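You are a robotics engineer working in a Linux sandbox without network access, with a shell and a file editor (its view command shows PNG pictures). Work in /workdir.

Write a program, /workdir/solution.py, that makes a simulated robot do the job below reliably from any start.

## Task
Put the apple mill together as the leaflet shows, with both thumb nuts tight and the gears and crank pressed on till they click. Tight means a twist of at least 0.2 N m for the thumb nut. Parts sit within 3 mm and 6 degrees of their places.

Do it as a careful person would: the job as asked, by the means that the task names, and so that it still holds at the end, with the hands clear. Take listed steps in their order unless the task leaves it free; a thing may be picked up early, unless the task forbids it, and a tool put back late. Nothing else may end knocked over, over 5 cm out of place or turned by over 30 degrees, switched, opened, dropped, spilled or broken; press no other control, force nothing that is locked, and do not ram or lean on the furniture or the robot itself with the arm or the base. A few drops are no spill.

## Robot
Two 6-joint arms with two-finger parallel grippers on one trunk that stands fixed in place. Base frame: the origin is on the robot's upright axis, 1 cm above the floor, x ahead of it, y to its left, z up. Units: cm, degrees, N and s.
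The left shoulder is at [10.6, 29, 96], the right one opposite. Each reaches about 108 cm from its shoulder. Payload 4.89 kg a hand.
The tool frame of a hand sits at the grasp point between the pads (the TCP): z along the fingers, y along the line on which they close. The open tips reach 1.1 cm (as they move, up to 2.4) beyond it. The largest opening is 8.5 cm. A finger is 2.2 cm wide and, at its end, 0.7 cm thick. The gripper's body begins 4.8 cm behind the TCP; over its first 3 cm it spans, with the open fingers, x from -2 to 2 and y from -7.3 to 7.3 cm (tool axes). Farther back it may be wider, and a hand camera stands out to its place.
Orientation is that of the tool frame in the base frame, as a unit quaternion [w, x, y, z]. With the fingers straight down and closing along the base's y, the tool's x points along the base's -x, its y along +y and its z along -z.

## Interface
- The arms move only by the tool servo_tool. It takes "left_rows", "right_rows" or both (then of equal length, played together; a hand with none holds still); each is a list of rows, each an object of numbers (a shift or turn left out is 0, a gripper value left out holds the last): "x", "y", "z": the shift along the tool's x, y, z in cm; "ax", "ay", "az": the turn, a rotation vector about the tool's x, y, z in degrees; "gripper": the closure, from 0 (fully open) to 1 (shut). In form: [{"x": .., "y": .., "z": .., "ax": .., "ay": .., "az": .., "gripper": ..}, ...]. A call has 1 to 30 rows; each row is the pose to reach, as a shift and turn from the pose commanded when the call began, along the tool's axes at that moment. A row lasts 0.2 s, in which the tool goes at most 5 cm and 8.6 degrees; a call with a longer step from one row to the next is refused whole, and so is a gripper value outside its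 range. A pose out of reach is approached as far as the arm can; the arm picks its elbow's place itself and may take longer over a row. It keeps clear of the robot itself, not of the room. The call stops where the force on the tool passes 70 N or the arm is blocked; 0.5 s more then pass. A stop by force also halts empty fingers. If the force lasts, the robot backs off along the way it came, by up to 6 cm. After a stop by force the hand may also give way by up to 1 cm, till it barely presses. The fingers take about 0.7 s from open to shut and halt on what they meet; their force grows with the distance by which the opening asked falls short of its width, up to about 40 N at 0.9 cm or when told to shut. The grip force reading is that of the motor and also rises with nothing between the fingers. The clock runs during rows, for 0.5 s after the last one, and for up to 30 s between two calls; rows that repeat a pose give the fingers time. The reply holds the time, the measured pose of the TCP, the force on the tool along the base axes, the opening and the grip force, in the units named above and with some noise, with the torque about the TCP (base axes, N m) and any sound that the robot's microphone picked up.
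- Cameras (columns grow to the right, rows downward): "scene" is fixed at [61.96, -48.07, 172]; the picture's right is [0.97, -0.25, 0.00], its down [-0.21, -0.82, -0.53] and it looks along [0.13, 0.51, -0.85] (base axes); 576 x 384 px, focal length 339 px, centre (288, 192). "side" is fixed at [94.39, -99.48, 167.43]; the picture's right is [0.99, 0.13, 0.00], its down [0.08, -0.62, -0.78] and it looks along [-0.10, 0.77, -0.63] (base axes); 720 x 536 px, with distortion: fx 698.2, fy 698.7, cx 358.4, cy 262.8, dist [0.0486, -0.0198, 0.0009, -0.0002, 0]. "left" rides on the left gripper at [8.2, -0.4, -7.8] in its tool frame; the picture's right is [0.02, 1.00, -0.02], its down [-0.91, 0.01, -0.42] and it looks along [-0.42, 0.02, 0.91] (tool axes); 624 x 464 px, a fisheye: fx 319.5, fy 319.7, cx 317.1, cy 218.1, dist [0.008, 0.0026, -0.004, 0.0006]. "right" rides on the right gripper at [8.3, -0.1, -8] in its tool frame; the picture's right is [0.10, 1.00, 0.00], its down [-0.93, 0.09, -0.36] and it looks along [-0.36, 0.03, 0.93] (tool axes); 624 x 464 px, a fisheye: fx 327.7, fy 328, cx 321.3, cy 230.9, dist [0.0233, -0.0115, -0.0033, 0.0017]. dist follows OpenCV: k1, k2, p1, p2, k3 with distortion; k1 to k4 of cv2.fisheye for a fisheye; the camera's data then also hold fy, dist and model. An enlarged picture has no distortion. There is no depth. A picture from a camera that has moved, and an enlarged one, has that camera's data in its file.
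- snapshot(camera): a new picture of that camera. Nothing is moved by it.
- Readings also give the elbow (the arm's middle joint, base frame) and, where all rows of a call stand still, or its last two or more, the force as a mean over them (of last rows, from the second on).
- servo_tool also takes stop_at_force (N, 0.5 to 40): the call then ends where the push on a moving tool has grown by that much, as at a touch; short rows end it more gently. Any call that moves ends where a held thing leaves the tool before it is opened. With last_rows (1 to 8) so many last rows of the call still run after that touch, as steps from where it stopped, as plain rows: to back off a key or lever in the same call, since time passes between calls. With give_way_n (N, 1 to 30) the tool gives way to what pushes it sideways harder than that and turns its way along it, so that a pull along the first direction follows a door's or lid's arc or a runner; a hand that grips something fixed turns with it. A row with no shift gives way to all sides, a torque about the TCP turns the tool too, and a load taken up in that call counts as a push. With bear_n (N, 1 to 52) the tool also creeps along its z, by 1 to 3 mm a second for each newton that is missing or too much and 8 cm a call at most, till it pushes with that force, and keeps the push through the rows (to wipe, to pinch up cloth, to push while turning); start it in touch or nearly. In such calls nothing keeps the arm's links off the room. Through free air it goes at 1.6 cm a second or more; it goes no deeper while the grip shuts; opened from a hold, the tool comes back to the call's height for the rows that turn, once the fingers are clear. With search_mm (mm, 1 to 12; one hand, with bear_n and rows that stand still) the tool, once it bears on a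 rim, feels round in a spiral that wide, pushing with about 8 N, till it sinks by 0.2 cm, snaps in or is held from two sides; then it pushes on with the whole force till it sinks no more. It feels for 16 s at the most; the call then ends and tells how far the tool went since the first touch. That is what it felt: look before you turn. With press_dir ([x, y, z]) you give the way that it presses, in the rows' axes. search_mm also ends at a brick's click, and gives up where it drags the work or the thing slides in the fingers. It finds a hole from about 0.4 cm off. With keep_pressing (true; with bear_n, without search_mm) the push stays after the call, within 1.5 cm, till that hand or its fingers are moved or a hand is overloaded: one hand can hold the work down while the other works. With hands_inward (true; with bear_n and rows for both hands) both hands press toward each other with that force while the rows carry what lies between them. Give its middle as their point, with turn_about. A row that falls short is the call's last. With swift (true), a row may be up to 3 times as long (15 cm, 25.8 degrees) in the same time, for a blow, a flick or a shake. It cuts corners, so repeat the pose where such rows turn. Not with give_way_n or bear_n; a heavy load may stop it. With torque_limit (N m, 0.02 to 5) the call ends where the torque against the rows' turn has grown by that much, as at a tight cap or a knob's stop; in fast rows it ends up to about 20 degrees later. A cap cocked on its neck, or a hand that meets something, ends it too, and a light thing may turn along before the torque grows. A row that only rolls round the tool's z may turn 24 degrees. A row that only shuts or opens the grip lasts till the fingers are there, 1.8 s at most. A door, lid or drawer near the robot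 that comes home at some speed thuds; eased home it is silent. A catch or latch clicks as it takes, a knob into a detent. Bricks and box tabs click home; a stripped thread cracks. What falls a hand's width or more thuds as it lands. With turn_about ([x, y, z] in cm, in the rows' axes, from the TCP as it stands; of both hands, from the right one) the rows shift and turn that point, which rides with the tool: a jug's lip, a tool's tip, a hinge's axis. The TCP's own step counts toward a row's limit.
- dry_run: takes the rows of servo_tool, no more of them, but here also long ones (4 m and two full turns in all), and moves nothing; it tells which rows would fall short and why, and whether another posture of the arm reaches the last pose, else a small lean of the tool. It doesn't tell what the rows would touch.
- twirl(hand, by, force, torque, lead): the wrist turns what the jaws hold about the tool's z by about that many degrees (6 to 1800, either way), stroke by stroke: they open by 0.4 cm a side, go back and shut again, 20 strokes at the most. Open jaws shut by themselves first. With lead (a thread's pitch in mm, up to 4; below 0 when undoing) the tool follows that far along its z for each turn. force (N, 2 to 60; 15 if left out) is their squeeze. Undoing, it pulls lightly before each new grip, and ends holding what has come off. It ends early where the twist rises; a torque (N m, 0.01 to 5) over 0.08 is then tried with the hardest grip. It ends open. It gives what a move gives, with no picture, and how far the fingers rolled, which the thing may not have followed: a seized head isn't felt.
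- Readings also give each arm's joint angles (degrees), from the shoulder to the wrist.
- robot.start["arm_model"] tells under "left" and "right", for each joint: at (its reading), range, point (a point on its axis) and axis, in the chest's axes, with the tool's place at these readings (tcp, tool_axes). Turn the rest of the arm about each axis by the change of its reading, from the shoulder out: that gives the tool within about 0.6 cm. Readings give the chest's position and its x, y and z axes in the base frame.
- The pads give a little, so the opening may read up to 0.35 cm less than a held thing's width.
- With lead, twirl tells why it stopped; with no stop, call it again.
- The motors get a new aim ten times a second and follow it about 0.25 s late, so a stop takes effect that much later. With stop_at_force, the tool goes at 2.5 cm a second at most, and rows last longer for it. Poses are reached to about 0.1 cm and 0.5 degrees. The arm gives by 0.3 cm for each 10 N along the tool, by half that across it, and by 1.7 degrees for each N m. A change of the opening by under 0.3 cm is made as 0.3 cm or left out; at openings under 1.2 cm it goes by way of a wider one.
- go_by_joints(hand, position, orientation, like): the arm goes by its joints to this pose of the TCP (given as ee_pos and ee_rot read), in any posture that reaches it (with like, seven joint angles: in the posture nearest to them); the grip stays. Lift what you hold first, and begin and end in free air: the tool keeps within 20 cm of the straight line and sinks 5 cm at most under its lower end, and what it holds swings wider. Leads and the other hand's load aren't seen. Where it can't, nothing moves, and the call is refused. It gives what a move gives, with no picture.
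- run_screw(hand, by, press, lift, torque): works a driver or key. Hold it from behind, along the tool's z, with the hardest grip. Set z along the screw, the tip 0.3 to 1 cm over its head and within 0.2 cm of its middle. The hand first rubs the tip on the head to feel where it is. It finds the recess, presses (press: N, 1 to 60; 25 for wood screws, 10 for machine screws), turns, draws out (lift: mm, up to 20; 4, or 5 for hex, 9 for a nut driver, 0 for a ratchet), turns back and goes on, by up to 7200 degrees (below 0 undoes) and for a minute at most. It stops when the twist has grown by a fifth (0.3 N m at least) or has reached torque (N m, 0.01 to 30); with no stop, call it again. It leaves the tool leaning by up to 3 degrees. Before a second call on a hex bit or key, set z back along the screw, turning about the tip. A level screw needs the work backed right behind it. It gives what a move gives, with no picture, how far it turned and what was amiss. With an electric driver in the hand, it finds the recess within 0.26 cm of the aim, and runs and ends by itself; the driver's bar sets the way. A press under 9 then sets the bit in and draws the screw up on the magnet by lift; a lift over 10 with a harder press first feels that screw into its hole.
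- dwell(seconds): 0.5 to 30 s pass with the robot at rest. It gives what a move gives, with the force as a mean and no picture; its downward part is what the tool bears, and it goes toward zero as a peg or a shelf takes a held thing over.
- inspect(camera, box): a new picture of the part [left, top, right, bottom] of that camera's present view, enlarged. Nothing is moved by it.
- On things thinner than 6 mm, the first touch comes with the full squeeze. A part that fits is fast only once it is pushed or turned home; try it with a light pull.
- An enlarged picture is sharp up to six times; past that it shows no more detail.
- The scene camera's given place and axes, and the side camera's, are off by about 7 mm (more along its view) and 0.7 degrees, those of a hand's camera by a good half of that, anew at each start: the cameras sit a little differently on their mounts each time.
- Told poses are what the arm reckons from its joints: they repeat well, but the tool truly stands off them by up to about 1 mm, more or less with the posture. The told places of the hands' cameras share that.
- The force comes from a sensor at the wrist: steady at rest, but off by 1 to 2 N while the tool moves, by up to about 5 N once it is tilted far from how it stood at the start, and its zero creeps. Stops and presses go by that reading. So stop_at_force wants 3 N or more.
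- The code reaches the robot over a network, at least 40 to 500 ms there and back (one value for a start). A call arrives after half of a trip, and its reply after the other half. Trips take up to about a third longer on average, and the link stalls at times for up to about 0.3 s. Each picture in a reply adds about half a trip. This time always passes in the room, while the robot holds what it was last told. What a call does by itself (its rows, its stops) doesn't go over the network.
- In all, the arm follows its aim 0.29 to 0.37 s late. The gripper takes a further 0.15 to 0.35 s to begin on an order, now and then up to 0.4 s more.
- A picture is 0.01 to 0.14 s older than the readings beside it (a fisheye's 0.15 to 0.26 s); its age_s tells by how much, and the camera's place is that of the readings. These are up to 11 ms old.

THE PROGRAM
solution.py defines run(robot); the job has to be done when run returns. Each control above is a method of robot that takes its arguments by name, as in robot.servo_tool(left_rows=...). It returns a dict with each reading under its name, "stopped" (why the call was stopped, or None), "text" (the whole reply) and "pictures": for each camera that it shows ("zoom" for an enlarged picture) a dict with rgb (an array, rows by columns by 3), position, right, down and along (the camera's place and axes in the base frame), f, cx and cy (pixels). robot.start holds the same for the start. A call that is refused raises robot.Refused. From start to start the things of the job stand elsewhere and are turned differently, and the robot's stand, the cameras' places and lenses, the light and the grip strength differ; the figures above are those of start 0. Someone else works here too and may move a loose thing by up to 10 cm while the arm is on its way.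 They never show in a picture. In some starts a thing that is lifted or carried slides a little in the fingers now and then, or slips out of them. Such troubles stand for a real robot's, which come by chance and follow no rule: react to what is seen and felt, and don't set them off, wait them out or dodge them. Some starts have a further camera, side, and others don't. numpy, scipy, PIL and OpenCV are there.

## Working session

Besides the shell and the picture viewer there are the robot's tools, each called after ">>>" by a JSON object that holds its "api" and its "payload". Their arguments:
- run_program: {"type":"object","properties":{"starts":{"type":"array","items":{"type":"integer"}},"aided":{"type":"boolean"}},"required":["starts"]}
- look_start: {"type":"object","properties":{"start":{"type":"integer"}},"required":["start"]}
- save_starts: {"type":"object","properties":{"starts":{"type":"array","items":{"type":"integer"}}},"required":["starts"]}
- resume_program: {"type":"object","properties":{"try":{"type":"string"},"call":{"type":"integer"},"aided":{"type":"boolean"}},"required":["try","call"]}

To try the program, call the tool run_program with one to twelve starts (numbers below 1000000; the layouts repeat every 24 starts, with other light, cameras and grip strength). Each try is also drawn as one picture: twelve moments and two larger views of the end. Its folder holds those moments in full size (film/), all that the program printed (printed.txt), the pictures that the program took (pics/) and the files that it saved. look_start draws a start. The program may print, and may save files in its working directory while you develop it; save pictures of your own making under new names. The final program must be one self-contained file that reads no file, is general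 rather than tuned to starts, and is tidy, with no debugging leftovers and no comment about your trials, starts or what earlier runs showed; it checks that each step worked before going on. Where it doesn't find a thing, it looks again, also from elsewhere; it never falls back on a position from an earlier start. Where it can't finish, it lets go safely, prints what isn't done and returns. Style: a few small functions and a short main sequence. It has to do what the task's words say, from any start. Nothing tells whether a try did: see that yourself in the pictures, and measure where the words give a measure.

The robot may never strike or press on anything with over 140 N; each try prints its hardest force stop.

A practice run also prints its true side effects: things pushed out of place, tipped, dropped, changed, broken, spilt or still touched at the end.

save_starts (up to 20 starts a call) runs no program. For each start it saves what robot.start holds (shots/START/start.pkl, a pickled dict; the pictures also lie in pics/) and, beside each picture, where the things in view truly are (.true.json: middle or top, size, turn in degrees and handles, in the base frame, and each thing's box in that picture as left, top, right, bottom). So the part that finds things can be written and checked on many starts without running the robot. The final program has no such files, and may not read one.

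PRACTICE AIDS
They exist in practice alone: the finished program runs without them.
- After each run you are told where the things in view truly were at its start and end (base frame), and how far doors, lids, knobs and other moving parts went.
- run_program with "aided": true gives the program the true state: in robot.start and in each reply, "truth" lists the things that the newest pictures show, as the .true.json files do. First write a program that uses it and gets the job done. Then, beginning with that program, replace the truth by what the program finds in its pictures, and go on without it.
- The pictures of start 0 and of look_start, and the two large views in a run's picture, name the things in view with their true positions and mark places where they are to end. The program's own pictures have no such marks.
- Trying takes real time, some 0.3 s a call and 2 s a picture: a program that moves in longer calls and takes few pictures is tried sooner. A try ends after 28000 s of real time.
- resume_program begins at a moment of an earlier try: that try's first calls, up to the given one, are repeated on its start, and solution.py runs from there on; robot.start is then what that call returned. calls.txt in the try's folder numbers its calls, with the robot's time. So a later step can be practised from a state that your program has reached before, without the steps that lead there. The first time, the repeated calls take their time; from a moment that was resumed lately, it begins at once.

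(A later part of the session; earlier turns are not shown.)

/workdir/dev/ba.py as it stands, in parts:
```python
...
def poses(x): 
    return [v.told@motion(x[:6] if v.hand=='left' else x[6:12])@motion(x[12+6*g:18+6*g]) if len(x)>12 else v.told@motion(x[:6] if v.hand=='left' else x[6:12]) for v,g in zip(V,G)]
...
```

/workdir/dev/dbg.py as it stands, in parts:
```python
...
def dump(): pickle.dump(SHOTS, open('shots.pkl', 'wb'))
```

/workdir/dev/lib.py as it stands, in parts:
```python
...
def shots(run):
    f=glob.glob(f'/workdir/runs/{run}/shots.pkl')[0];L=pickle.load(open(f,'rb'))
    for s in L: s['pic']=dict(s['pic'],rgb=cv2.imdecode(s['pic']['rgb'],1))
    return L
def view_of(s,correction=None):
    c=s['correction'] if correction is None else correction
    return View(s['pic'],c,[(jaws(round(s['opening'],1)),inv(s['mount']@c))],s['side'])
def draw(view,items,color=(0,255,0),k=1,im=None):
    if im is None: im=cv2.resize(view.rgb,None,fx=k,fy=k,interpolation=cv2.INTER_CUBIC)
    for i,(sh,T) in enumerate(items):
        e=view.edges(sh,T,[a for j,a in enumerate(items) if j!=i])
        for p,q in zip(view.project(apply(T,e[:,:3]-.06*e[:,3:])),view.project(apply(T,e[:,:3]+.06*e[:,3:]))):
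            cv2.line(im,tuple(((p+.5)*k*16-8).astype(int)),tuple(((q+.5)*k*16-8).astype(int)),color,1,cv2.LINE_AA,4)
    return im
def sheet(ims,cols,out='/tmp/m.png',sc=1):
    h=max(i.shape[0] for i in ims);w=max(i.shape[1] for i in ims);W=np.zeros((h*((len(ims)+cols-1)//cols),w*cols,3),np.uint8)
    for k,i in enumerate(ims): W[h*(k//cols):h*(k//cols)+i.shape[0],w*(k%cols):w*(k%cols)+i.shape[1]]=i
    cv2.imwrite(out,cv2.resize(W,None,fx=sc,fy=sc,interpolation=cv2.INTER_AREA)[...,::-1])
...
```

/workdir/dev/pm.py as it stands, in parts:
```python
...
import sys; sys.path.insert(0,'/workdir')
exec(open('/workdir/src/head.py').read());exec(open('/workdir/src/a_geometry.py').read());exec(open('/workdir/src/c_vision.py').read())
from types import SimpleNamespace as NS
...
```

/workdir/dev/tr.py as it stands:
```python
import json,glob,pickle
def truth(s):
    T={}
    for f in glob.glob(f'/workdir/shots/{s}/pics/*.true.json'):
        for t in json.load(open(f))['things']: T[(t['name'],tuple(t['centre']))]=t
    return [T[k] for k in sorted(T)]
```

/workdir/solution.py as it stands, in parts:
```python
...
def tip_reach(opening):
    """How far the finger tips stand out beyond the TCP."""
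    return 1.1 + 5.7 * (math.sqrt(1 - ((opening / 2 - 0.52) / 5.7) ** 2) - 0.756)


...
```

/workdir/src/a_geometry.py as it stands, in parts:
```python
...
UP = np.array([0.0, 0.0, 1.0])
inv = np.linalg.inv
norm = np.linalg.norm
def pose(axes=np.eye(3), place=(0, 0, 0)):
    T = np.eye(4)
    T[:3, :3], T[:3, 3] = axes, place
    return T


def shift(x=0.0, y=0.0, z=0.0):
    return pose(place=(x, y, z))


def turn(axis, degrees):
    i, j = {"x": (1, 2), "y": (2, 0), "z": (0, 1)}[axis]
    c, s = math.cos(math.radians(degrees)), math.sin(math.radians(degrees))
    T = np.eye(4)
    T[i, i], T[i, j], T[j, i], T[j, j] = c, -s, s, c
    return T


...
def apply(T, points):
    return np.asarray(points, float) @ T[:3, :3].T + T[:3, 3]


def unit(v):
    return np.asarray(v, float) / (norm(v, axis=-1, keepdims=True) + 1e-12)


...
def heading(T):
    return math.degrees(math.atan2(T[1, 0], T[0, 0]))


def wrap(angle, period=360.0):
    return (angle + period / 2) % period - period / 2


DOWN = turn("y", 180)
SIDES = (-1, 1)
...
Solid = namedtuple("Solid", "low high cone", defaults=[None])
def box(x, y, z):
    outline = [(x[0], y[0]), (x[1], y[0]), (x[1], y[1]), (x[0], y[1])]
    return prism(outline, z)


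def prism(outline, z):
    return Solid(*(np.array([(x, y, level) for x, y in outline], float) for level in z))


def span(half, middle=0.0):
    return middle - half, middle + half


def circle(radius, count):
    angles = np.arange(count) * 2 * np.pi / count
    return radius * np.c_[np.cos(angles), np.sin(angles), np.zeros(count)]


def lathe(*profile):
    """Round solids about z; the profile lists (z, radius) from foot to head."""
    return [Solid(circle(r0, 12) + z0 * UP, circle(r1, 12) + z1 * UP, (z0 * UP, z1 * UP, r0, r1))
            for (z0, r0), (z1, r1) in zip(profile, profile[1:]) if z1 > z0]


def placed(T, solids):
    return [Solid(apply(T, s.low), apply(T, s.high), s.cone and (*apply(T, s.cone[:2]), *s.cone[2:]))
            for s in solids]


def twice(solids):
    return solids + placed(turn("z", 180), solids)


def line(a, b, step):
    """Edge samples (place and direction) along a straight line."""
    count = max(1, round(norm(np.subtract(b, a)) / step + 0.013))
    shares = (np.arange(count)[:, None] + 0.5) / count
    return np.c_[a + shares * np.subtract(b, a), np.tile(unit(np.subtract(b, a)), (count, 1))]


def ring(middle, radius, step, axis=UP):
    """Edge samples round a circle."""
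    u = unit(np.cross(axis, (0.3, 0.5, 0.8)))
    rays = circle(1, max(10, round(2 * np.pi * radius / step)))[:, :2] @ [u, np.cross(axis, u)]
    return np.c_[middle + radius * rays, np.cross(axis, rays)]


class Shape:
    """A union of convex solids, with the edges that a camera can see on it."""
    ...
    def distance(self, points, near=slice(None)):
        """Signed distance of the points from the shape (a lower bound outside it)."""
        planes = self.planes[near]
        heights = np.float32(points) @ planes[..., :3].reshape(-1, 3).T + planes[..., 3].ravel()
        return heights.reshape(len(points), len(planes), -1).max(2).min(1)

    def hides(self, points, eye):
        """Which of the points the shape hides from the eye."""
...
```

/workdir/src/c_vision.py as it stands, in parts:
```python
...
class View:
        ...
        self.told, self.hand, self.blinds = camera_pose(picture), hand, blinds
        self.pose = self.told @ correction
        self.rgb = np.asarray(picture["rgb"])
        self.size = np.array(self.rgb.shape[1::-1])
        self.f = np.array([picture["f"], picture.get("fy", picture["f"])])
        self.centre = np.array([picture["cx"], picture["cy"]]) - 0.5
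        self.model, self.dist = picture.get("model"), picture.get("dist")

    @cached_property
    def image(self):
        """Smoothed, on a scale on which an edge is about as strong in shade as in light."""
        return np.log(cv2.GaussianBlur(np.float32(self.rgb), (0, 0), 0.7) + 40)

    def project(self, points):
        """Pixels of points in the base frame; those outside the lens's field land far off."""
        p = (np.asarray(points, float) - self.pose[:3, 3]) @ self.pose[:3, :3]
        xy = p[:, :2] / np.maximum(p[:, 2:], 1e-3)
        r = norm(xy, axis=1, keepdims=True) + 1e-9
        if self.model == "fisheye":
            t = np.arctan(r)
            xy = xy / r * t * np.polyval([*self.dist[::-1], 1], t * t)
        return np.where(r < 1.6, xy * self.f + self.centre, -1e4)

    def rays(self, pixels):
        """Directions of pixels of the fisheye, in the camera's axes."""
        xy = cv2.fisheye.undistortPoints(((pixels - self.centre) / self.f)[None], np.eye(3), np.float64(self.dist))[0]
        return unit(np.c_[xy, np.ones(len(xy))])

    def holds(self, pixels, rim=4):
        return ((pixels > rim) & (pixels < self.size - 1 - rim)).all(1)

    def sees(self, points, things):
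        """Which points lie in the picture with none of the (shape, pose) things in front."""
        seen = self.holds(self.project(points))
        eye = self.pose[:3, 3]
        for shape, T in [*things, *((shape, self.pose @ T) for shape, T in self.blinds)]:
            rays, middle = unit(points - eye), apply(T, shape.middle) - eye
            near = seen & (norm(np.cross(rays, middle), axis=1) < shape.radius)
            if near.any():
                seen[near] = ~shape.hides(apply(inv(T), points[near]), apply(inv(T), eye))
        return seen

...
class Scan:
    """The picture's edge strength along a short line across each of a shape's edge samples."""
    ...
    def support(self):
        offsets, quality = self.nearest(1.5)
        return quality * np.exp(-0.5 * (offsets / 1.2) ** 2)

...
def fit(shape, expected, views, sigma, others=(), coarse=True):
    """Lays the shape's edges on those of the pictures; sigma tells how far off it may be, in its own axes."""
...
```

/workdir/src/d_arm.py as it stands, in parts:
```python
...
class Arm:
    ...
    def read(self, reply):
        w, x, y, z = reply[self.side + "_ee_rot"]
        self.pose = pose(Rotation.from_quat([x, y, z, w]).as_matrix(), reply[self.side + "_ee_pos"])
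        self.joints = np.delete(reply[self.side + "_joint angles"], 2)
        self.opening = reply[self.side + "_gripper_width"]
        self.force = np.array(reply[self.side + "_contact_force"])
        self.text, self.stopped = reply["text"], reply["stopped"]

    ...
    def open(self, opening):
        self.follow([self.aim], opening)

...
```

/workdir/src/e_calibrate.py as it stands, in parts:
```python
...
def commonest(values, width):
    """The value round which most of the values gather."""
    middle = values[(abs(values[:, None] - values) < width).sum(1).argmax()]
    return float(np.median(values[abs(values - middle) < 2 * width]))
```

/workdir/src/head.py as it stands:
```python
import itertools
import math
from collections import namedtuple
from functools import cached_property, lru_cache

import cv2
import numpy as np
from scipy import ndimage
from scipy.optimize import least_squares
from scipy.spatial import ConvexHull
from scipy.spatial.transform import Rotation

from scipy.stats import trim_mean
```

View /tmp/m.png

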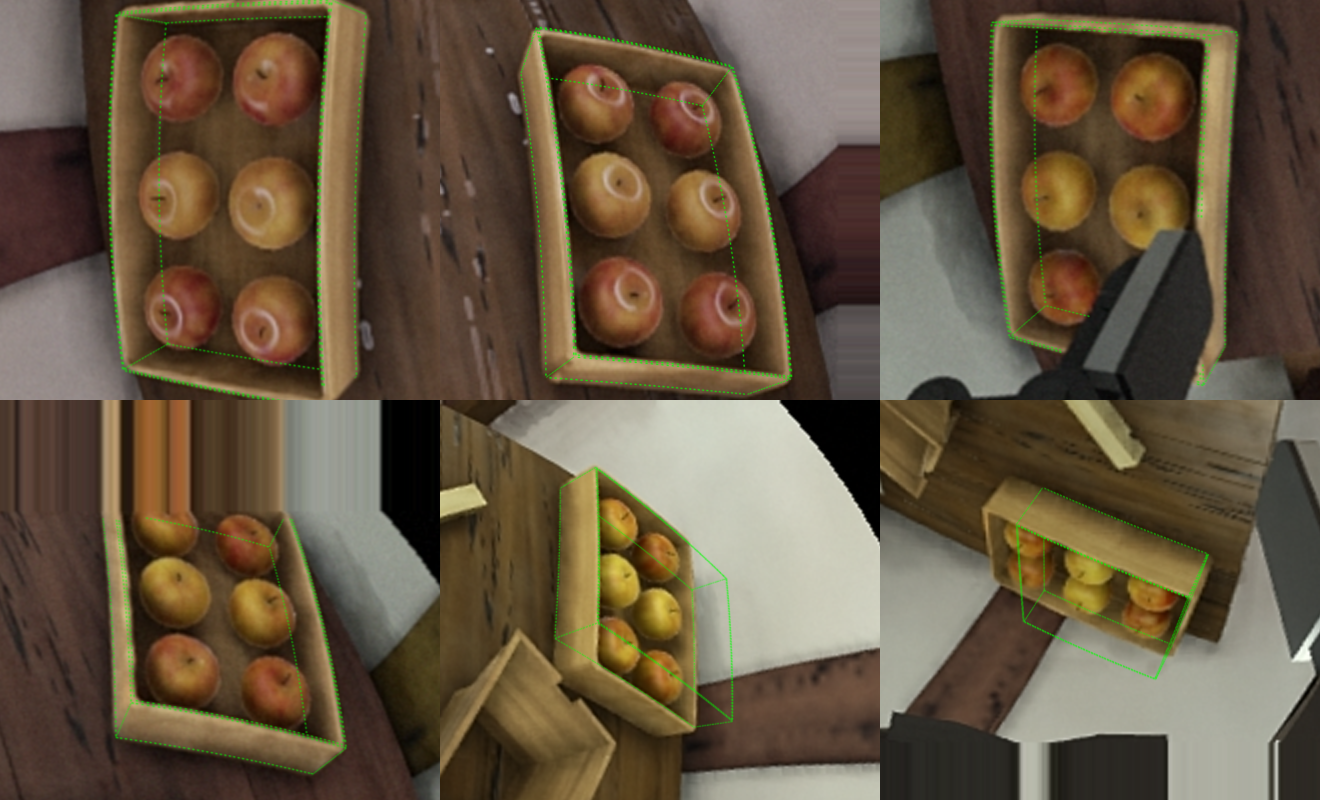

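```bash
cd /workdir; cat > src/b_parts.py <<'E'
# ---------------------------------------------------------------- the parts and how to hold them

WIDEST, PAD = 8.53, 2.2


def tip_reach(opening):
    """How far the finger tips stand out beyond the TCP."""
    return 1.1 + 5.7 * (math.sqrt(1 - ((opening / 2 - 0.52) / 5.7) ** 2) - 0.756)


# The tool's pose in the part's frame, the width between the pads, and how much less good this grip is.
Grip = namedtuple("Grip", "pose width cost")


def pinches(site, width, tilts, cost=0.0, best=0):
    """Grips whose pads reach down to the site and close along its y, leaning about that line."""
    grips = []
    for tilt in tilts:
        corner = -np.sign(tilt) * PAD / 2
        T = site @ DOWN @ shift(corner * max(-1, 1 - abs(tilt) / 45)) @ turn("y", tilt)
        T = T @ shift(-corner, 0, -tip_reach(width))
        grips += [Grip(T @ turn("z", flip), width, cost + ((abs(tilt) - best) / 25) ** 2) for flip in (0, 180)]
    return grips


def turns(axis, count):
    return [turn(axis, 360 * k / count) for k in range(count)]


class Kind:
    """A sort of part: `alike` are the turns that leave it as it is, `stances` the ways it rests on the table."""

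    def __init__(self, name, shape, alike=turns("z", 2), stances=(np.eye(4),), grips=(), count=1):
        self.name, self.shape, self.stances, self.grips, self.count = name, shape, stances, grips, count
        self.alike = np.array(alike)


TILTS = range(-50, 51, 10)
ACROSS = turn("z", 90)
WALL, WALL_TOP, AXLE, AXLE_HEIGHT = 7.1, 12.15, 2.9, 11.47


def frame():
    """Its label faces -y; the rollers lie along y."""
    wall = span(0.9, WALL)
    half = [box(span(2.25), wall, (1.8, WALL_TOP)), box((5.87, 11), span(4.85), (1.45, 1.8))]
    half += placed(shift(0, WALL), lathe((WALL_TOP, 0.4), (14.15, 0.4), (14.3, 0.3)))
    for s in SIDES:
        for x0, x1, top in ((2.25, 3.55, 10.87), (3.55, 6.07, WALL_TOP), (6.07, 7.13, 8.05), (7.13, 8.2, WALL_TOP)):
            half.append(box((s * x0, s * x1), wall, (1.8, top)))
        half.append(box((s * 6.07, s * 7.13), (6.65, 8), (8.05, WALL_TOP)))
        half += placed(shift(s * 4.8, WALL), lathe((WALL_TOP, 0.28), (12.55, 0.28), (12.98, 0.15)))
    base = [box(span(11), y, z) for y, z in (((-12, 9.5), (0, 1.45)), ((-12, -4.85), (1.45, 1.8)),
                                             ((4.85, 9.5), (1.45, 1.8)))]
    label = apply(shift(y=-8.02) @ turn("x", 90), box(span(3.53), (3.5, 5.37), (0, 0)).low)
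    marks = [line(a, b, 0.4) for a, b in zip(label, np.roll(label, 1, 0))]
    grips = [g for s in SIDES for g in pinches(shift(0, s * WALL, 9.3), 1.8, range(-45, 46, 15))]
    return Kind("frame", Shape(twice(half) + base, marks), [np.eye(4)], grips=grips)


def dish():
    def outline(inset):
        corners = [np.array([5.05 * sx, 4.05 * sy, 0]) + circle(0.7 - inset, 8)[(2 * k + n) % 8]
                   for k, (sx, sy) in enumerate(((1, 1), (-1, 1), (-1, -1), (1, -1))) for n in range(3)]
        return np.array(corners)

    outer, inner = outline(0), outline(0.28)
    walls = [prism(np.array([outer[k - 1], outer[k], inner[k], inner[k - 1]])[:, :2], (0.3, 4.45)) for k in range(12)]
    grips = [g for y in (-1.5, 0, 1.5) for g in pinches(shift(5.61, y, 2.2) @ ACROSS, 0.28, TILTS, abs(y) / 3)]
    grips += pinches(shift(0, 4.61, 2.2), 0.28, TILTS)
    return Kind("pulp dish", Shape(walls + [prism(outer[:, :2], (0, 0.3))]), grips=grips)


def roller(name, *tip):
    """It lies along y, with its long end toward -y."""
    profile = [(-9.65, 0.6), (-6.1, 0.6), (-6.1, 0.73), (-5.86, 1.0), (-4.17, 1.0), (-4.17, 2.68)]
    profile += [(-z, radius) for z, radius in profile[:0:-1]] + list(tip)
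    grips = [g for tilt in range(-45, 46, 15) for g in pinches(shift(z=-1.1 - abs(tilt) / 45) @ ACROSS, 5.3, [tilt])]
    return Kind(name, Shape(placed(turn("x", 90), lathe(*profile))), turns("y", 48), (shift(z=4.0), shift(z=2.68)), grips)


def board():
    thick = span(0.5)
    solids = [box(thick, span(6.59), (0, 4.05)), box(thick, span(6), (4.05, 7.82)), box(span(0.9), span(4), (0, 0.6))]
    return Kind("scraper board", Shape(solids + twice([box(thick, (3.1, 6), (7.82, 8.65))])),
                grips=[g for tilt in TILTS for g in pinches(shift(z=5.8 - abs(tilt) / 80) @ ACROSS, 1.0, [tilt])], count=2)


def bar():
    holes = [ring((x, 0, z), 0.33 if x else 0.44, 0.2) for x in (-4.8, 0, 4.8) for z in (0, 1.2)]
    over = shift(z=1.2) @ turn("x", 180)
    return Kind("bearing bar", Shape([box(span(7.8), span(0.85), (0, 1.2))], holes),
                [T @ side for T in turns("z", 2) for side in (np.eye(4), over)],
                grips=pinches(shift(z=0.22), 1.7, TILTS), count=2)


def nut():
    shape = Shape(lathe((0, 0.76), (0.8, 0.76), (0.8, 1.42), (2, 1.42)), [ring(z * UP, 0.42, 0.15) for z in (0, 2)], 0.2)
    grips = [g for tilt in TILTS for g in pinches(shift(z=0.6 - abs(tilt) / 130), 2.8, [tilt])]
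    return Kind("thumb nut", shape, turns("z", 24), grips=grips, count=2)


def gear(name, teeth, root, pitch, tip, bore):
    """Its hub points along z."""
    flank = [(root - 0.1, 0.33), (pitch, 0.27), (tip, 0.09)]
    tooth = prism([(x, -y) for x, y in flank] + flank[::-1], (0, 1.4))
    solids = lathe((0, root), (1.4, root), (1.4, 1.2), (2.8, 1.2)) + [placed(T, [tooth])[0] for T in turns("z", teeth)]
    return Kind(name, Shape(solids, [ring(z * UP, bore, 0.15) for z in (0, 2.8)], 0.3), turns("z", teeth),
                grips=pinches(shift(z=1.55), 2.4, range(-60, 61, 10), best=40))


def crank():
    """Its hub stands on z, and its arm points along -y."""
    handle = placed(shift(y=-6.15), lathe((0.65, 0.69), (1.95, 1.1), (5.17, 1.1), (5.67, 0.79)))
    shape = Shape(lathe((0, 1.3), (2.2, 1.3)) + [box(span(0.78), (-6.87, -1.1), (0.01, 0.65))] + handle,
                  [ring(z * UP, 0.61, 0.15) for z in (0, 2.2)], 0.3)
    stances = [shift(z=1.3) @ turn("x", 1.9) @ turn("y", 90 * s) for s in SIDES] + [np.eye(4)]
    grips = [g for tilt in (-60, -50, -40, -30, 30, 40, 50, 60) for g in pinches(shift(z=0.8), 2.6, [tilt], best=45)]
    grips += pinches(shift(z=0.3) @ ACROSS, 2.6, range(-60, 61, 10), best=40)
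    return Kind("crank", shape, [np.eye(4)], stances, grips)


def hopper():
    def corner(z):
        share = max(0, z - 2.3) / 6.2
        return 6 + 3 * share, 5 + 1.8 * share

    def side(z):
        x, y = corner(z)
        return np.array([(-x, y, z), (x, y, z), (x - 0.63, y - 0.62, z), (0.63 - x, y - 0.62, z)])

    def end(z, start=-99, stop=99):
        x, y = corner(z)
        return np.array([(x, max(start, -y), z), (x, min(stop, y), z),
                         (x - 0.63, min(stop, y - 0.62), z), (x - 0.63, max(start, 0.62 - y), z)])

    half = [Solid(side(0), side(2.3)), Solid(side(2.3), side(8.5)), Solid(end(0), end(2.3)), Solid(end(2.3), end(7.7)),
            Solid(end(7.7, stop=-1.25), end(8.5, stop=-1.25)), Solid(end(7.7, 1.25), end(8.5, 1.25)),
            box((6, 6.85), span(3), (1.2, 1.92))]
    grips = pinches(shift(0, 5.7, 5.8) @ turn("x", -16.2), 0.6, TILTS)
    grips += pinches(shift(7.1, 0, 5.2) @ ACROSS @ turn("x", 25.8), 0.57, TILTS, 0.5)
    return Kind("hopper", Shape(twice(half)), grips=grips)


def guard():
    wide = span(1.2)
    solids = [box(span(10.2), wide, (0.5, 2.2)), box(span(7.7), wide, (0, 0.5))] + twice([box((8.73, 10.2), wide, (0, 0.5))])
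    return Kind("finger guard", Shape(solids), grips=pinches(shift(z=0.3), 2.4, TILTS))


def rest():
    spans = ((-7, -5.2, 4.08), (-5.2, -3.8, 3.4), (-3.8, 3.8, 4.08), (3.8, 5.2, 3.4), (5.2, 7, 4.08))
    wall = [box((x0, x1), (6.5, 7.7), (0.45, top)) for x0, x1, top in spans]
    return Kind("roller rest", Shape([box(span(7), span(8), (0, 0.45))] + twice(wall)))


def crate():
    walls = [box(span(12.9), (8.2, 8.9), (0, 6.4)), box((12.2, 12.9), span(8.2), (0, 6.4))]
    return Kind("apple crate", Shape(twice(walls), step=0.8))


FRAME, DISH, BOARD, BAR, NUT, CRANK, HOPPER, GUARD = frame(), dish(), board(), bar(), nut(), crank(), hopper(), guard()
LONG_ROLLER = roller("long roller", (12.8, 0.6), (13.1, 0.43))
SHORT_ROLLER = roller("short roller", (8.15, 0.6), (8.15, 0.45), (10.5, 0.45), (10.8, 0.3))
SMALL_GEAR, LARGE_GEAR = gear("small gear", 12, 2.0, 2.49, 2.83, 0.47), gear("large gear", 16, 2.81, 3.33, 3.67, 0.63)
PARTS = [FRAME, DISH, LONG_ROLLER, SHORT_ROLLER, BOARD, BAR, NUT, SMALL_GEAR, LARGE_GEAR, CRANK, HOPPER, GUARD]
FIXTURES = [rest(), crate()]
LEAFLET = Kind("leaflet", Shape([Solid(box((-0.5, 20), span(23), (0, 0)).low, box((15, 20), span(23), (27, 27)).low)]))
E
cat > src/f_find.py <<'E'
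# ---------------------------------------------------------------- finding things on the table

CELL = 0.25


class TopView:
    """Maps of the edges that the views agree on, at any height over a patch of the table."""

    def __init__(self, views, low, high, table):
        self.views, self.low, self.table, self.levels = views, np.array(low, float), table, {}
        self.size = (np.ceil((high - self.low) / CELL / 4) * 4).astype(int)

    def level(self, height):
        """Edge directions as doubled angles, so that texture with no direction cancels out."""
        if height not in self.levels:
            xs, ys = np.meshgrid(*(self.low[k] + (np.arange(0, self.size[k], 4) + 1.5) * CELL for k in (0, 1)))
            points = np.c_[xs.ravel(), ys.ravel(), np.full(xs.size, self.table + height)]
            total, weights = np.zeros((*self.size[::-1], 2), np.float32), 0.25
            for view in self.views:
                rays = view.pose[:3, 3] - points
                weight = np.clip(unit(rays)[:, 2] * 3 - 1.5, 0.02, 1) * view.clear(points) * np.minimum(1, 45 / norm(rays, axis=1))
                weight = cv2.erode(np.float32(weight.reshape(xs.shape)), None)
                weight, pixels = (cv2.resize(np.float32(a), tuple(self.size))
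                                  for a in (weight, view.project(points).reshape(*xs.shape, 2)))
                total += weight[..., None] * directions(cv2.remap(view.image, pixels, None, cv2.INTER_LINEAR))
                weights += weight
            total /= weights[..., None]
            self.levels[height] = cv2.split(cv2.GaussianBlur(total, (0, 0), 0.7) - 0.7 * cv2.blur(total, (13, 13)))
        return self.levels[height]

    def match(self, kind, stance):
        """The poses, best first, at which the outline of a part in that stance lies on the most edges."""
        edges = outline(kind, stance)
        reach = norm(edges[:, :2], axis=1).max()
        border = math.ceil(reach / CELL) + 1
        heights = np.round(edges[:, 2] * 2) / 2
        maps = {height: [np.pad(m, border) for m in self.level(height)] for height in set(heights)}
        period = 360 / sum((stance @ T @ inv(stance))[2, 2] > 0.999 for T in kind.alike)
        best, yaws = np.zeros(self.size[::-1], np.float32), np.zeros(self.size[::-1], np.float32)
        for yaw in np.linspace(0, period, math.ceil(math.radians(period) * reach / 0.6), endpoint=False):
            cells = np.round(apply(turn("z", yaw), edges[:, :3])[:, :2] / CELL).astype(int) + border
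            angles = 2 * (np.arctan2(edges[:, 4], edges[:, 3]) + math.radians(yaw))
            score = np.zeros_like(best)
            for (x, y), angle, height in zip(cells, angles, heights):
                for share, part in zip((-math.cos(angle), -math.sin(angle)), maps[height]):
                    cv2.scaleAdd(part[y:y + len(best), x:x + best.shape[1]], share / len(edges), score, score)
            yaws[score > best] = yaw
            best = np.maximum(best, score)
        ys, xs = np.nonzero((best == ndimage.maximum_filter(best, 11)) & (best > max(0.04, 0.55 * best.max())))
        return [(best[y, x], shift(*(self.low + CELL * np.array([x, y])), self.table) @ turn("z", yaws[y, x]) @ stance)
                for y, x in sorted(zip(ys, xs), key=lambda cell: -best[cell])]


def directions(image):
    gx, gy = cv2.Sobel(image, -1, 1, 0, scale=1 / 8), cv2.Sobel(image, -1, 0, 1, scale=1 / 8)
    xx, xy, yy = (cv2.transform(a, np.ones((1, 3), np.float32)) for a in (gx * gx, gx * gy, gy * gy))
    return cv2.merge([xx - yy, 2 * xy]) / (xx + yy + 0.06 ** 2)[..., None]


def outline(kind, stance):
    """Some level edges of a part in that stance, as they show from above."""
    eye = apply(inv(stance), 1000 * UP)
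    edges = kind.shape.edges(eye)
    edges = edges[~kind.shape.hides(edges[:, :3] + 0.1 * unit(eye), eye)]
    edges = np.c_[apply(stance, edges[:, :3]), edges[:, 3:] @ stance[:3, :3].T]
    edges = edges[abs(edges[:, 5]) < 0.3]
    covered = (norm(edges[:, None, :2] - edges[:, :2], axis=2) < 0.25) & (edges[:, None, 2] < edges[:, 2] - 0.3)
    edges = edges[~covered.any(1)]
    return edges[np.random.default_rng(0).permutation(len(edges))[:80]]


def lying(T, place, yaw):
    """Uncertainty of a thing that lies on the table, in its own axes."""
    up = abs(T[2, :3])
    return np.r_[place * (1 - up) + 0.06 * up, 0.15 * (1 - up) + yaw * up]


def best_views(views, shape, T, count=3):
    points = apply(T, shape.corners[::len(shape.corners) // 20 + 1])

    def worth(view):
        ray = view.pose[:3, 3] - points.mean(0)
        return view.clear(points).mean() ** 2 * ray[2] / (ray @ ray)

    return sorted(views, key=worth, reverse=True)[:count]


def merit(found):
    return (found.score - 0.25) * found.count ** 0.25


def candidates(top, kind, others=(), most=4):
    """Fits of the kind at the places where the top view suggests it."""
    guesses = sorted((guess for stance in kind.stances for guess in top.match(kind, stance)), key=lambda g: -g[0])
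    guesses = [T for _, T in guesses if all(gap(kind.shape, T, *other) > -0.45 for other in others)][:most]
    if kind in (FRAME, LONG_ROLLER, SHORT_ROLLER):
        guesses += [T @ turn("z", 180) for T in guesses[:most // 2]]
    fits = [fit(kind.shape, T, best_views(top.views, kind.shape, T), lying(T, 0.3, 30 / kind.shape.radius), others)
            for T in guesses]
    return sorted(fits, key=merit, reverse=True)


def find_leaflet(points, table):
    """The leaflet is the leaning plane that most of the raised points lie on."""
    points = points[(points[:, 2] > table + 1) & (points[:, 2] < table + 28) & (norm(points[:, :2], axis=1) < 160)]
    options = []
    for yaw in range(-60, 61):
        ahead, aside, up = apply(turn("z", -yaw), points).T
        foot = ahead - (up - table) / math.tan(math.radians(60))
        middle = commonest(foot, 0.25)
        on = abs(foot - middle) < 0.35
        options.append((on.sum(), turn("z", yaw) @ shift(middle, np.percentile(aside[on], (1, 99)).mean(), table)))
    count, T = max(options, key=lambda option: option[0])
    return T if count > 40 else None
E
python3 - <<'E'
p='/workdir/src/c_vision.py';s=open(p).read()
s=s.replace('''    def sees(self, points, things):
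        """Which points lie in the picture with none of the (shape, pose) things in front."""
        seen = self.holds(self.project(points))
        eye = self.pose[:3, 3]
        for shape, T in [*things, *((shape, self.pose @ T) for shape, T in self.blinds)]:
''','''    @cached_property
    def mask(self):
        """Where the gripper doesn't block the view."""
        mask = np.ones(self.size[::-1], np.uint8)
        for shape, T in self.blinds:
            for solid in shape.solids:
                pixels = self.project(apply(self.pose @ T, np.vstack(solid[:2])), 1e4)
                cv2.fillConvexPoly(mask, cv2.convexHull(np.int32(pixels)), 0)
        return mask

    def clear(self, points):
        """Which far points lie in the picture and beside the gripper."""
        pixels = self.project(points)
        columns, rows = np.clip(pixels, 0, self.size - 1).astype(int).T
        return self.holds(pixels) & (self.mask[rows, columns] > 0)

    def sees(self, points, things):
        """Which points lie in the picture with none of the (shape, pose) things in front."""
        seen = self.holds(self.project(points))
        eye = self.pose[:3, 3]
        for shape, T in [*things, *((shape, self.pose @ T) for shape, T in self.blinds)]:
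''').replace("def project(self, points):","def project(self, points, field=1.6):").replace("r < 1.6,","r < field,")
open(p,'w').write(s)
p='/workdir/src/a_geometry.py';s=open(p).read()
s=s.rstrip('\n')+'''

    def closest(self, points, enough):
        """The least distance of any of the points from the shape, or `enough` if it is more."""
        low, high = self.bounds[:, 0] - enough, self.bounds[:, 1] + enough
        points = points[((points > low.min(0)) & (points < high.max(0))).all(1)]
        near = ((points.max(0, initial=-1e9) > low) & (points.min(0, initial=1e9) < high)).all(1)
        return min(enough, self.distance(points, near).min()) if near.any() else enough


def gap(a, A, b, B, enough=1.0):
    """The distance between two shapes at their poses (below 0 if they overlap), or `enough` if it is more."""
    if norm(apply(A, a.middle) - apply(B, b.middle)) > a.radius + b.radius + enough:
        return enough
    T = inv(B) @ A
    return min(b.closest(apply(T, a.skin), enough), a.closest(apply(inv(T), b.skin), enough))
'''
open(p,'w').write(s)
E
cat > /tmp/t4.py <<'E'
exec(open('/workdir/dev/lib.py').read())
for run in sys.argv[1:]:
    L=shots(run);V=[view_of(s) for s in L[2:]];PO,C,z,P=pickle.load(open(f'/tmp/cal_{run}.pkl','rb'))
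    for v,p in zip(V,PO):v.pose=p
    TR=truth(int(run.split('start')[1]));top=TopView(V,(42,-92),(128,92),z);print(run)
    for k in PARTS+FIXTURES:
        t=time.time();G=sorted((g for s in k.stances for g in top.match(k,s)),key=lambda g:-g[0]);t1=time.time()-t
        def mark(T):
            m=apply(T,k.shape.middle);d=[norm(m[:2]-a['centre'][:2]) for a in TR if k.name in a['name']]
            return '*' if d and min(d)<2 else ' '
        print(f'{k.name:14s}{t1:4.1f}s',len(G),' '.join(f'{s:.2f}{mark(T)}' for s,T in G[:6]))
E
python3 /tmp/t4.py 013_start4 013_start7
```

```text
013_start4
frame          2.4s 3 0.25* 0.19* 0.16 
pulp dish      0.4s 5 0.45* 0.28  0.28  0.27  0.26 
long roller    2.3s 207 0.38* 0.32  0.24* 0.23  0.23  0.22 
short roller   1.6s 129 0.35* 0.34  0.23  0.20  0.20  0.19 
scraper board  0.5s 27 0.29* 0.29* 0.23  0.23  0.22  0.22 
bearing bar    0.4s 7 0.48* 0.38* 0.35  0.34  0.30  0.29 
thumb nut      0.0s 2 0.69* 0.64*
small gear     0.2s 1 0.32*
large gear     0.1s 2 0.23* 0.17 
crank          1.6s 230 0.42* 0.29  0.28  0.28  0.28  0.28 
hopper         0.8s 2 0.40* 0.22 
finger guard   0.3s 2 0.57* 0.40 
roller rest    0.4s 6 0.28  0.17  0.17  0.16  0.16  0.16 
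apple crate    0.5s 25 0.22  0.17  0.16  0.15  0.15  0.14 
013_start7
frame          2.7s 5 0.24* 0.19* 0.14  0.14  0.13 
pulp dish      0.4s 21 0.37* 0.34  0.30  0.26  0.25  0.25 
long roller    2.5s 89 0.39* 0.30* 0.29  0.27* 0.26  0.25 
short roller   1.5s 149 0.32  0.29* 0.22  0.22  0.22  0.21 
scraper board  0.4s 3 0.36* 0.35* 0.22 
bearing bar    0.3s 6 0.50* 0.43* 0.35  0.35  0.34  0.31 
thumb nut      0.0s 2 0.67* 0.62*
small gear     0.1s 3 0.27* 0.17  0.15 
large gear     0.0s 1 0.25*
crank          1.4s 168 0.55* 0.30  0.28  0.28  0.28* 0.27 
hopper         0.6s 2 0.40* 0.23 
finger guard   0.3s 2 0.63* 0.36 
roller rest    0.3s 10 0.28* 0.19  0.18  0.18  0.17  0.17 
apple crate    0.5s 98 0.18  0.16  0.15  0.15  0.15  0.14 
```

```bash
cd /workdir; cat > /tmp/t5.py <<'E'
exec(open('/workdir/dev/lib.py').read())
ORDER=[FRAME,HOPPER,GUARD,DISH,LONG_ROLLER,SHORT_ROLLER,FIXTURES[0],BOARD,CRANK,LARGE_GEAR,SMALL_GEAR,BAR,NUT,FIXTURES[1]]
for run in sys.argv[1:]:
    L=shots(run);V=[view_of(s) for s in L[2:]];PO,C,z,P=pickle.load(open(f'/tmp/cal_{run}.pkl','rb'))
    for v,p in zip(V,PO):v.pose=p
    TR=truth(int(run.split('start')[1]));top=TopView(V,(42,-92),(132,92),z);t=time.time()
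    lf=find_leaflet(P,z);others=[(LEAFLET.shape,lf)];out=[]
    for k in ORDER:
        F=candidates(top,k,others,2+2*k.count)
        def mark(T):
            m=apply(T,k.shape.middle);A=[a for a in TR if k.name in a['name']]
            if not A: return '?'
            a=min(A,key=lambda a:norm(m[:2]-a['centre'][:2]));d=norm(m[:2]-a['centre'][:2])
            return f"[{d:.2f} {wrap(heading(T)-a['yaw'],360/len(k.alike) if k.alike[1:,2,2].min(initial=1)>.9 else 180):.0f}]" if d<2 else ''
        out.append(f'{k.name[:9]} '+' '.join(f'{f.score:.2f}/{merit(f):.2f}{mark(f.pose)}' for f in F[:k.count+1+(k is LONG_ROLLER)]))
        others+=[(k.shape,f.pose) for f in F[:k.count]]
    print(run,round(time.time()-t),'leaflet',lf[:3,3],round(heading(lf)));print(' | '.join(out))
    pickle.dump([(n,T) for n,(s,T) in zip(['leaflet']+[k.name for k in ORDER for _ in range(k.count)],others)],open(f'/tmp/found_{run}.pkl','wb'))
E
python3 /tmp/t5.py 013_start4 013_start7 012_start3 > /tmp/a1 & python3 /tmp/t5.py 013_start1 013_start8 013_start34 > /tmp/a2; wait; cat /tmp/a1 /tmp/a2
```

```text
013_start4 26 leaflet [101.45  16.54  73.44] 12
frame 0.66/3.11[0.04 -0] 0.60/2.59 | hopper 0.67/2.66[0.09 -0] 0.34/0.58 | finger gu 0.72/2.25[0.05 -0] 0.55/1.44 | pulp dish 0.57/1.87[0.05 0] 0.34/0.44 | long roll 0.56/1.67 0.55/1.61 0.26/0.04 | short rol 0.25/0.02 0.24/-0.06 | roller re 0.56/1.76? | scraper b 0.66/1.99[0.03 0] 0.64/1.92[0.02 0] 0.38/0.63 | crank 0.57/1.65[0.07 -1] 0.38/0.62 | large gea 0.50/1.50[0.01 -0] 0.28/0.18 | small gea 0.59/1.86[0.07 -0] | bearing b 0.79/2.57[0.07 0] 0.75/2.11[0.09 -1] 0.58/1.57 | thumb nut 0.83/2.31[0.04 -6] 0.82/2.31[0.03 -3] | apple cra 0.24/-0.05? 0.19/-0.29?
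013_start7 24 leaflet [112.1  -34.65  74.86] -14
frame 0.65/3.04[0.07 -0] 0.59/2.57 | hopper 0.70/2.91[0.06 0] 0.40/0.95 | finger gu 0.87/3.00[0.06 0] | pulp dish 0.51/1.51[0.17 0] 0.32/0.39 | long roll 0.55/1.59[0.16 -0] 0.50/1.32 0.50/1.32 | short rol 0.55/1.55[0.12 0] 0.56/1.54 | roller re 0.60/1.97[0.15 -0] 0.35/0.59 | scraper b 0.73/2.32[0.03 -0] 0.64/1.93[0.10 0] 0.26/0.06 | crank 0.68/2.19[0.12 -1] 0.36/0.58 | large gea 0.51/1.55[0.04 0] | small gea 0.53/1.59[0.11 0] | bearing b 0.79/2.55[0.14 -0] 0.79/2.54[0.12 0] 0.54/1.36 | thumb nut 0.75/2.05[0.10 7] 0.73/1.97[0.10 -1] | apple cra 0.22/-0.16? 0.20/-0.27?
012_start3 23 leaflet [93.45 32.32 73.17] 5
frame 0.70/3.44[0.10 0] 0.62/2.85 | hopper 0.77/3.41[0.11 -0] | finger gu 0.78/2.58[0.16 -0] 0.49/1.05 | pulp dish 0.57/1.81[0.16 -0] 0.36/0.62 | long roll 0.58/1.78[0.13 1] 0.56/1.63 0.55/1.62 | short rol 0.61/1.90[0.13 0] 0.56/1.66[1.02 -0] | roller re 0.64/2.30[0.09 1] | scraper b 0.72/2.35[0.04 0] 0.71/2.23[0.11 -0] 0.47/0.80 | crank 0.68/2.18[0.10 -1] 0.32/0.35 | large gea 0.52/1.63[0.04 -0] 0.20/-0.31 | small gea 0.63/2.03[0.13 0] | bearing b 0.84/2.78[0.06 -0] 0.77/2.46[0.11 0] 0.59/1.60 | thumb nut 0.79/2.21[0.02 -6] 0.76/2.12[0.13 -4] | apple cra 0.53/1.51? 0.33/0.43?
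013_start1 28 leaflet [107.57 -34.28  73.92] -9
frame 0.65/3.00[0.03 -0] 0.58/2.46 | hopper 0.67/2.67[0.04 0] | finger gu 0.86/2.84[0.10 -0] 0.42/0.80 | pulp dish 0.52/1.49[0.02 0] 0.32/0.42 | long roll 0.56/1.62 0.53/1.44[0.13 -1] 0.51/1.40 | short rol 0.66/1.98[0.14 -1] 0.52/1.42[0.96 -1] | roller re 0.65/2.36[0.01 -0] 0.28/0.20 | scraper b 0.75/2.41[0.06 0] 0.68/2.09[0.07 -0] 0.39/0.66 | crank 0.67/2.14[0.02 0] 0.31/0.32 | large gea 0.55/1.76[0.09 0] 0.28/0.20 | small gea 0.57/1.77[0.05 0] | bearing b 0.79/2.53[0.10 0] 0.76/2.39[0.02 -0] 0.51/1.24 | thumb nut 0.79/2.26[0.03 -0] 0.72/1.98[0.11 -5] | apple cra 0.23/-0.08? 0.20/-0.23?
013_start8 26 leaflet [103.57  28.5   74.14] 6
frame 0.66/3.08[0.08 -0] 0.58/2.46 | hopper 0.72/3.02[0.10 -0] | finger gu 0.86/2.96[0.07 -0] 0.71/2.21 | pulp dish 0.51/1.48[0.09 1] 0.37/0.69 | long roll 0.62/1.98[0.11 0] 0.57/1.70 0.57/1.69 | short rol 0.63/2.01[0.19 0] 0.57/1.69[1.00 1] | roller re 0.70/2.48? | scraper b 0.70/2.24[0.04 -0] 0.69/2.21[0.10 0] 0.36/0.55 | crank 0.66/2.11[0.04 3] 0.33/0.39 | large gea 0.57/1.88[0.07 -0] 0.23/-0.12 | small gea 0.61/1.93[0.09 0] 0.19/-0.35 | bearing b 0.80/2.58[0.02 -0] 0.78/2.52[0.03 1] 0.62/1.68 | thumb nut 0.81/2.35[0.14 -5] 0.75/2.11[0.09 -1] | apple cra 0.55/1.64? 0.38/0.71?
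013_start34 23 leaflet [109.88 -14.42  74.89] -7
frame 0.71/3.51[0.04 -0] 0.64/2.91 | hopper 0.70/2.82[0.06 -0] | finger gu 0.80/2.58[0.10 -0] 0.51/1.19 | pulp dish 0.61/2.02[0.01 1] 0.38/0.74 | long roll 0.61/1.92[0.10 -0] 0.55/1.57 0.53/1.51 | short rol 0.58/1.75[0.15 0] 0.56/1.63[1.03 1] | roller re 0.70/2.61[0.13 0] | scraper b 0.74/2.32[0.03 0] 0.71/2.27[0.06 -0] 0.44/0.89 | crank 0.71/2.37[0.11 -2] 0.33/0.40 | large gea 0.61/2.03[0.05 0] | small gea 0.59/1.90[0.11 -0] 0.25/-0.02 | bearing b 0.78/2.49[0.13 0] 0.75/2.40[0.08 0] 0.55/1.41 | thumb nut 0.76/2.13[0.05 6] 0.75/2.10[0.01 7] | apple cra 0.51/1.47? 0.17/-0.43?
```

```bash
cd /workdir; python3 - <<'E'
p='/workdir/src/b_parts.py';s=open(p).read()
s=s.replace('''LONG_ROLLER = roller(''','''ROLLER = roller("roller", (9.65, 0.6))
ROLLER.count = 2
LONG_ROLLER = roller(''')
s=s[:s.index('PARTS = [')]+'''REST, CRATE = rest(), crate()
LEAFLET = Kind("leaflet", Shape([Solid(box((0, 19.3), span(21), (0, 0)).low, box((15.3, 16), span(21), (26.5, 26.5)).low)]))
'''
open(p,'w').write(s)
p='/workdir/src/f_find.py';s=open(p).read()
s=s.replace('''    if kind in (FRAME, LONG_ROLLER, SHORT_ROLLER):''','''    if kind in (FRAME, LONG_ROLLER, SHORT_ROLLER):''')
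s=s.replace('''def find_leaflet(points, table):''','''def tell_rollers(views, poses, others):
    """Which of two rollers is the long one and which the short one, and which way each points."""
    others = [*others, *((ROLLER.shape, T @ shift(z=-0.3)) for T in poses)]

    def evidence(kind, T):
        total = 0.0
        for view in best_views(views, kind.shape, T, 6):
            edges = view.edges(kind.shape, T, others)
            ends = edges[abs(edges[:, 1]) > 8.3]
            total += (Scan(view, ends, T).support() - 0.3).sum() if len(ends) else 0
        return total

    ways = [[sorted(((evidence(kind, T @ turn("z", a)), a) for a in (0, 180)), reverse=True)[0] for T in poses]
            for kind in (LONG_ROLLER, SHORT_ROLLER)]
    log('rollers', [[[round(evidence(kind, T @ turn("z", a)), 1) for a in (0, 180)] for T in poses] for kind in (LONG_ROLLER, SHORT_ROLLER)])  #dbg
    long = int(ways[0][1][0] + ways[1][0][0] > ways[0][0][0] + ways[1][1][0])
    return poses[long] @ turn("z", ways[0][long][1]), poses[1 - long] @ turn("z", ways[1][1 - long][1])


def find_leaflet(views, points, table):''')
s=s.replace('''    return T if count > 40 else None''','''    return fit(LEAFLET.shape, T, best_views(views, LEAFLET.shape, T, 5), (0.2, 2, 0.03, 0.1, 0.3, 0.7)).pose if count > 40 else None''')
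open(p,'w').write(s)
E
cat > /tmp/t6.py <<'E'
exec(open('/workdir/dev/lib.py').read())
log=print;ims=[]
for run in sys.argv[2:]:
    L=shots(run);V=[view_of(s) for s in L[2:]];PO,C,z,P=pickle.load(open(f'/tmp/cal_{run}.pkl','rb'))
    for v,p in zip(V,PO):v.pose=p
    TR=truth(int(run.split('start')[1]));top=TopView(V,(42,-92),(132,96),z)
    FO=pickle.load(open(f'/tmp/found_{run}.pkl','rb'));K={k.name:k for k in (FRAME,HOPPER,GUARD,DISH,REST)}
    lf=find_leaflet(V,P,z);others=[(K[n].shape,T) for n,T in FO if n in K and n!='roller rest']
    F=candidates(top,ROLLER,others,5);print(run,[(round(f.score,2),f.pose[:3,3]) for f in F]);R=[F[0].pose]+[f.pose for f in F if norm(f.pose[:3,3]-F[0].pose[:3,3])>5][:1]
    A=tell_rollers(V,R,others+[(LEAFLET.shape,lf)])
    for k,T in zip((LONG_ROLLER,SHORT_ROLLER),A): print('  ',k.name,apply(T,k.shape.middle),round(heading(T)),[(a['centre'],a['yaw']) for a in TR if a['name']==k.name][:1])
    Cc=candidates(top,CRATE,others,6);print('  crate',[(round(f.score,2),f.pose[:2,3]) for f in Cc[:3]])
    ims.append(draw(best_views(V,LEAFLET.shape,lf)[0],[(LEAFLET.shape,lf),(LONG_ROLLER.shape,A[0]),(SHORT_ROLLER.shape,A[1])]))
sheet(ims,3,sys.argv[1],.8)
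E
python3 /tmp/t6.py /tmp/m.png 013_start4 013_start7 012_start3 > /tmp/a1 & python3 /tmp/t6.py /tmp/m2.png 013_start1 013_start8 013_start34 > /tmp/a2; wait; cat /tmp/a1 /tmp/a2 | sed 's/array//g;s/np.float64//g'
```

```text
013_start4 [(0.61, ([96.75, 50.45, 77.43])), (0.57, ([98.84, 41.7 , 77.45])), (0.4, ([97.3 , 49.99, 76.19])), (0.25, ([111.17,  82.94,  77.43])), (0.23, ([111.06,  80.89,  77.43]))]
rollers [[[(0.0), (3.6)], [(5.8), (100.1)]], [[(16.7), (65.0)], [(25.4), (42.2)]]]
   long roller [97.16 41.29 77.45] -76 [([97.3, 41.3, 77.4], -76.0)]
   short roller [96.19 50.31 77.43] -76 [([96.2, 50.3, 77.4], -76.0)]
  crate [(0.52, ([101.07,  80.22])), (0.23, ([96.58, 76.15])), (0.23, ([109.92,  54.53]))]
013_start7 [(0.55, ([ 92.94, -56.44,  78.85])), (0.54, ([ 90.47, -47.77,  78.85])), (0.4, ([ 93.44, -56.49,  77.58])), (0.39, ([ 90.8 , -47.48,  77.59])), (0.34, ([ 95.21, -55.92,  77.58]))]
rollers [[[(5.6), (55.6)], [(-12.9), (13.0)]], [[(10.8), (26.6)], [(-5.9), (58.1)]]]
   long roller [ 91.28 -56.9   78.85] -74 [([91.4, -57.0, 78.9], -74.0)]
   short roller [ 89.92 -47.93  78.85] -74 [([90.0, -48.0, 78.9], -74.0)]
  crate [(0.22, ([ 80.89, -77.92])), (0.19, ([107.6 ,   7.83])), (0.2, ([112.59,  11.06]))]
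012_start3 [(0.61, ([82.94, 10.14, 77.14])), (0.58, ([86.53,  1.88, 77.16])), (0.28, ([88.09, 79.75, 75.88])), (0.26, ([72.92, 88.95, 77.18])), (0.24, ([87.28, 82.66, 75.87]))]
rollers [[[(12.8), (10.5)], [(-4.1), (90.6)]], [[(-2.6), (85.3)], [(12.8), (59.1)]]]
   long roller [84.95  1.19 77.16] -67 [([85.0, 1.3, 77.1], -67.0)]
   short roller [82.41  9.91 77.14] -67 [([82.5, 10.0, 77.1], -67.0)]
  crate [(0.55, ([97.06, 83.62])), (0.41, ([95.41, 83.19])), (0.33, ([101.96,  80.7 ]))]
013_start1 [(0.6, ([ 92.12, -34.32,  77.85])), (0.56, ([ 89.76, -42.98,  77.92])), (0.22, ([ 81.39, -70.83,  76.59])), (0.2, ([104.4 , -47.73,  76.6 ])), (0.14, ([ 76.8 , -69.83,  76.61]))]
rollers [[[(-12.7), (-4.1)], [(-9.4), (83.6)]], [[(-3.9), (77.7)], [(6.8), (54.4)]]]
   long roller [ 88.09 -42.53  77.92] -105 [([88.2, -42.6, 77.8], -105.0)]
   short roller [ 91.56 -34.16  77.85] -106 [([91.7, -34.2, 77.8], -105.0)]
  crate [(0.22, ([108.33, -69.15])), (0.2, ([104.51,   5.79])), (0.2, ([ 85.02, -51.75]))]
013_start8 [(0.64, ([80.94, 43.17, 78.12])), (0.63, ([72.34, 40.53, 78.15])), (0.5, ([80.97, 43.09, 76.84])), (0.47, ([72.03, 40.38, 76.85])), (0.22, ([113.35,  69.85,  78.14]))]
rollers [[[(-1.4), (18.3)], [(-6.2), (106.3)]], [[(-11.6), (80.6)], [(3.7), (46.8)]]]
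   long roller [71.81 42.17 78.15] -162 [([71.9, 42.1, 78.1], -163.0)]
   short roller [80.77 43.72 78.12] -163 [([80.9, 43.6, 78.1], -163.0)]
  crate [(0.55, ([103.41,  72.05])), (0.38, ([106.26,  72.02])), (0.31, ([99.24, 68.12]))]
013_start34 [(0.62, ([ 89.13, -34.77,  78.86])), (0.59, ([ 90.65, -25.87,  78.9 ])), (0.37, ([ 85.64, -34.17,  78.88])), (0.36, ([ 90.81, -25.86,  77.62])), (0.17, ([ 94.88, -56.16,  77.57]))]
rollers [[[(99.9), (-3.5)], [(-10.9), (16.7)]], [[(58.4), (18.8)], [(8.4), (60.6)]]]
   long roller [ 87.43 -34.47  78.86] -100 [([87.5, -34.4, 78.9], -100.0)]
   short roller [ 90.08 -25.78  78.9 ] -99 [([90.2, -25.7, 78.9], -100.0)]
  crate [(0.51, ([122.94,  42.67])), (0.29, ([119.04,  42.78])), (0.19, ([88.74, 70.11]))]
```

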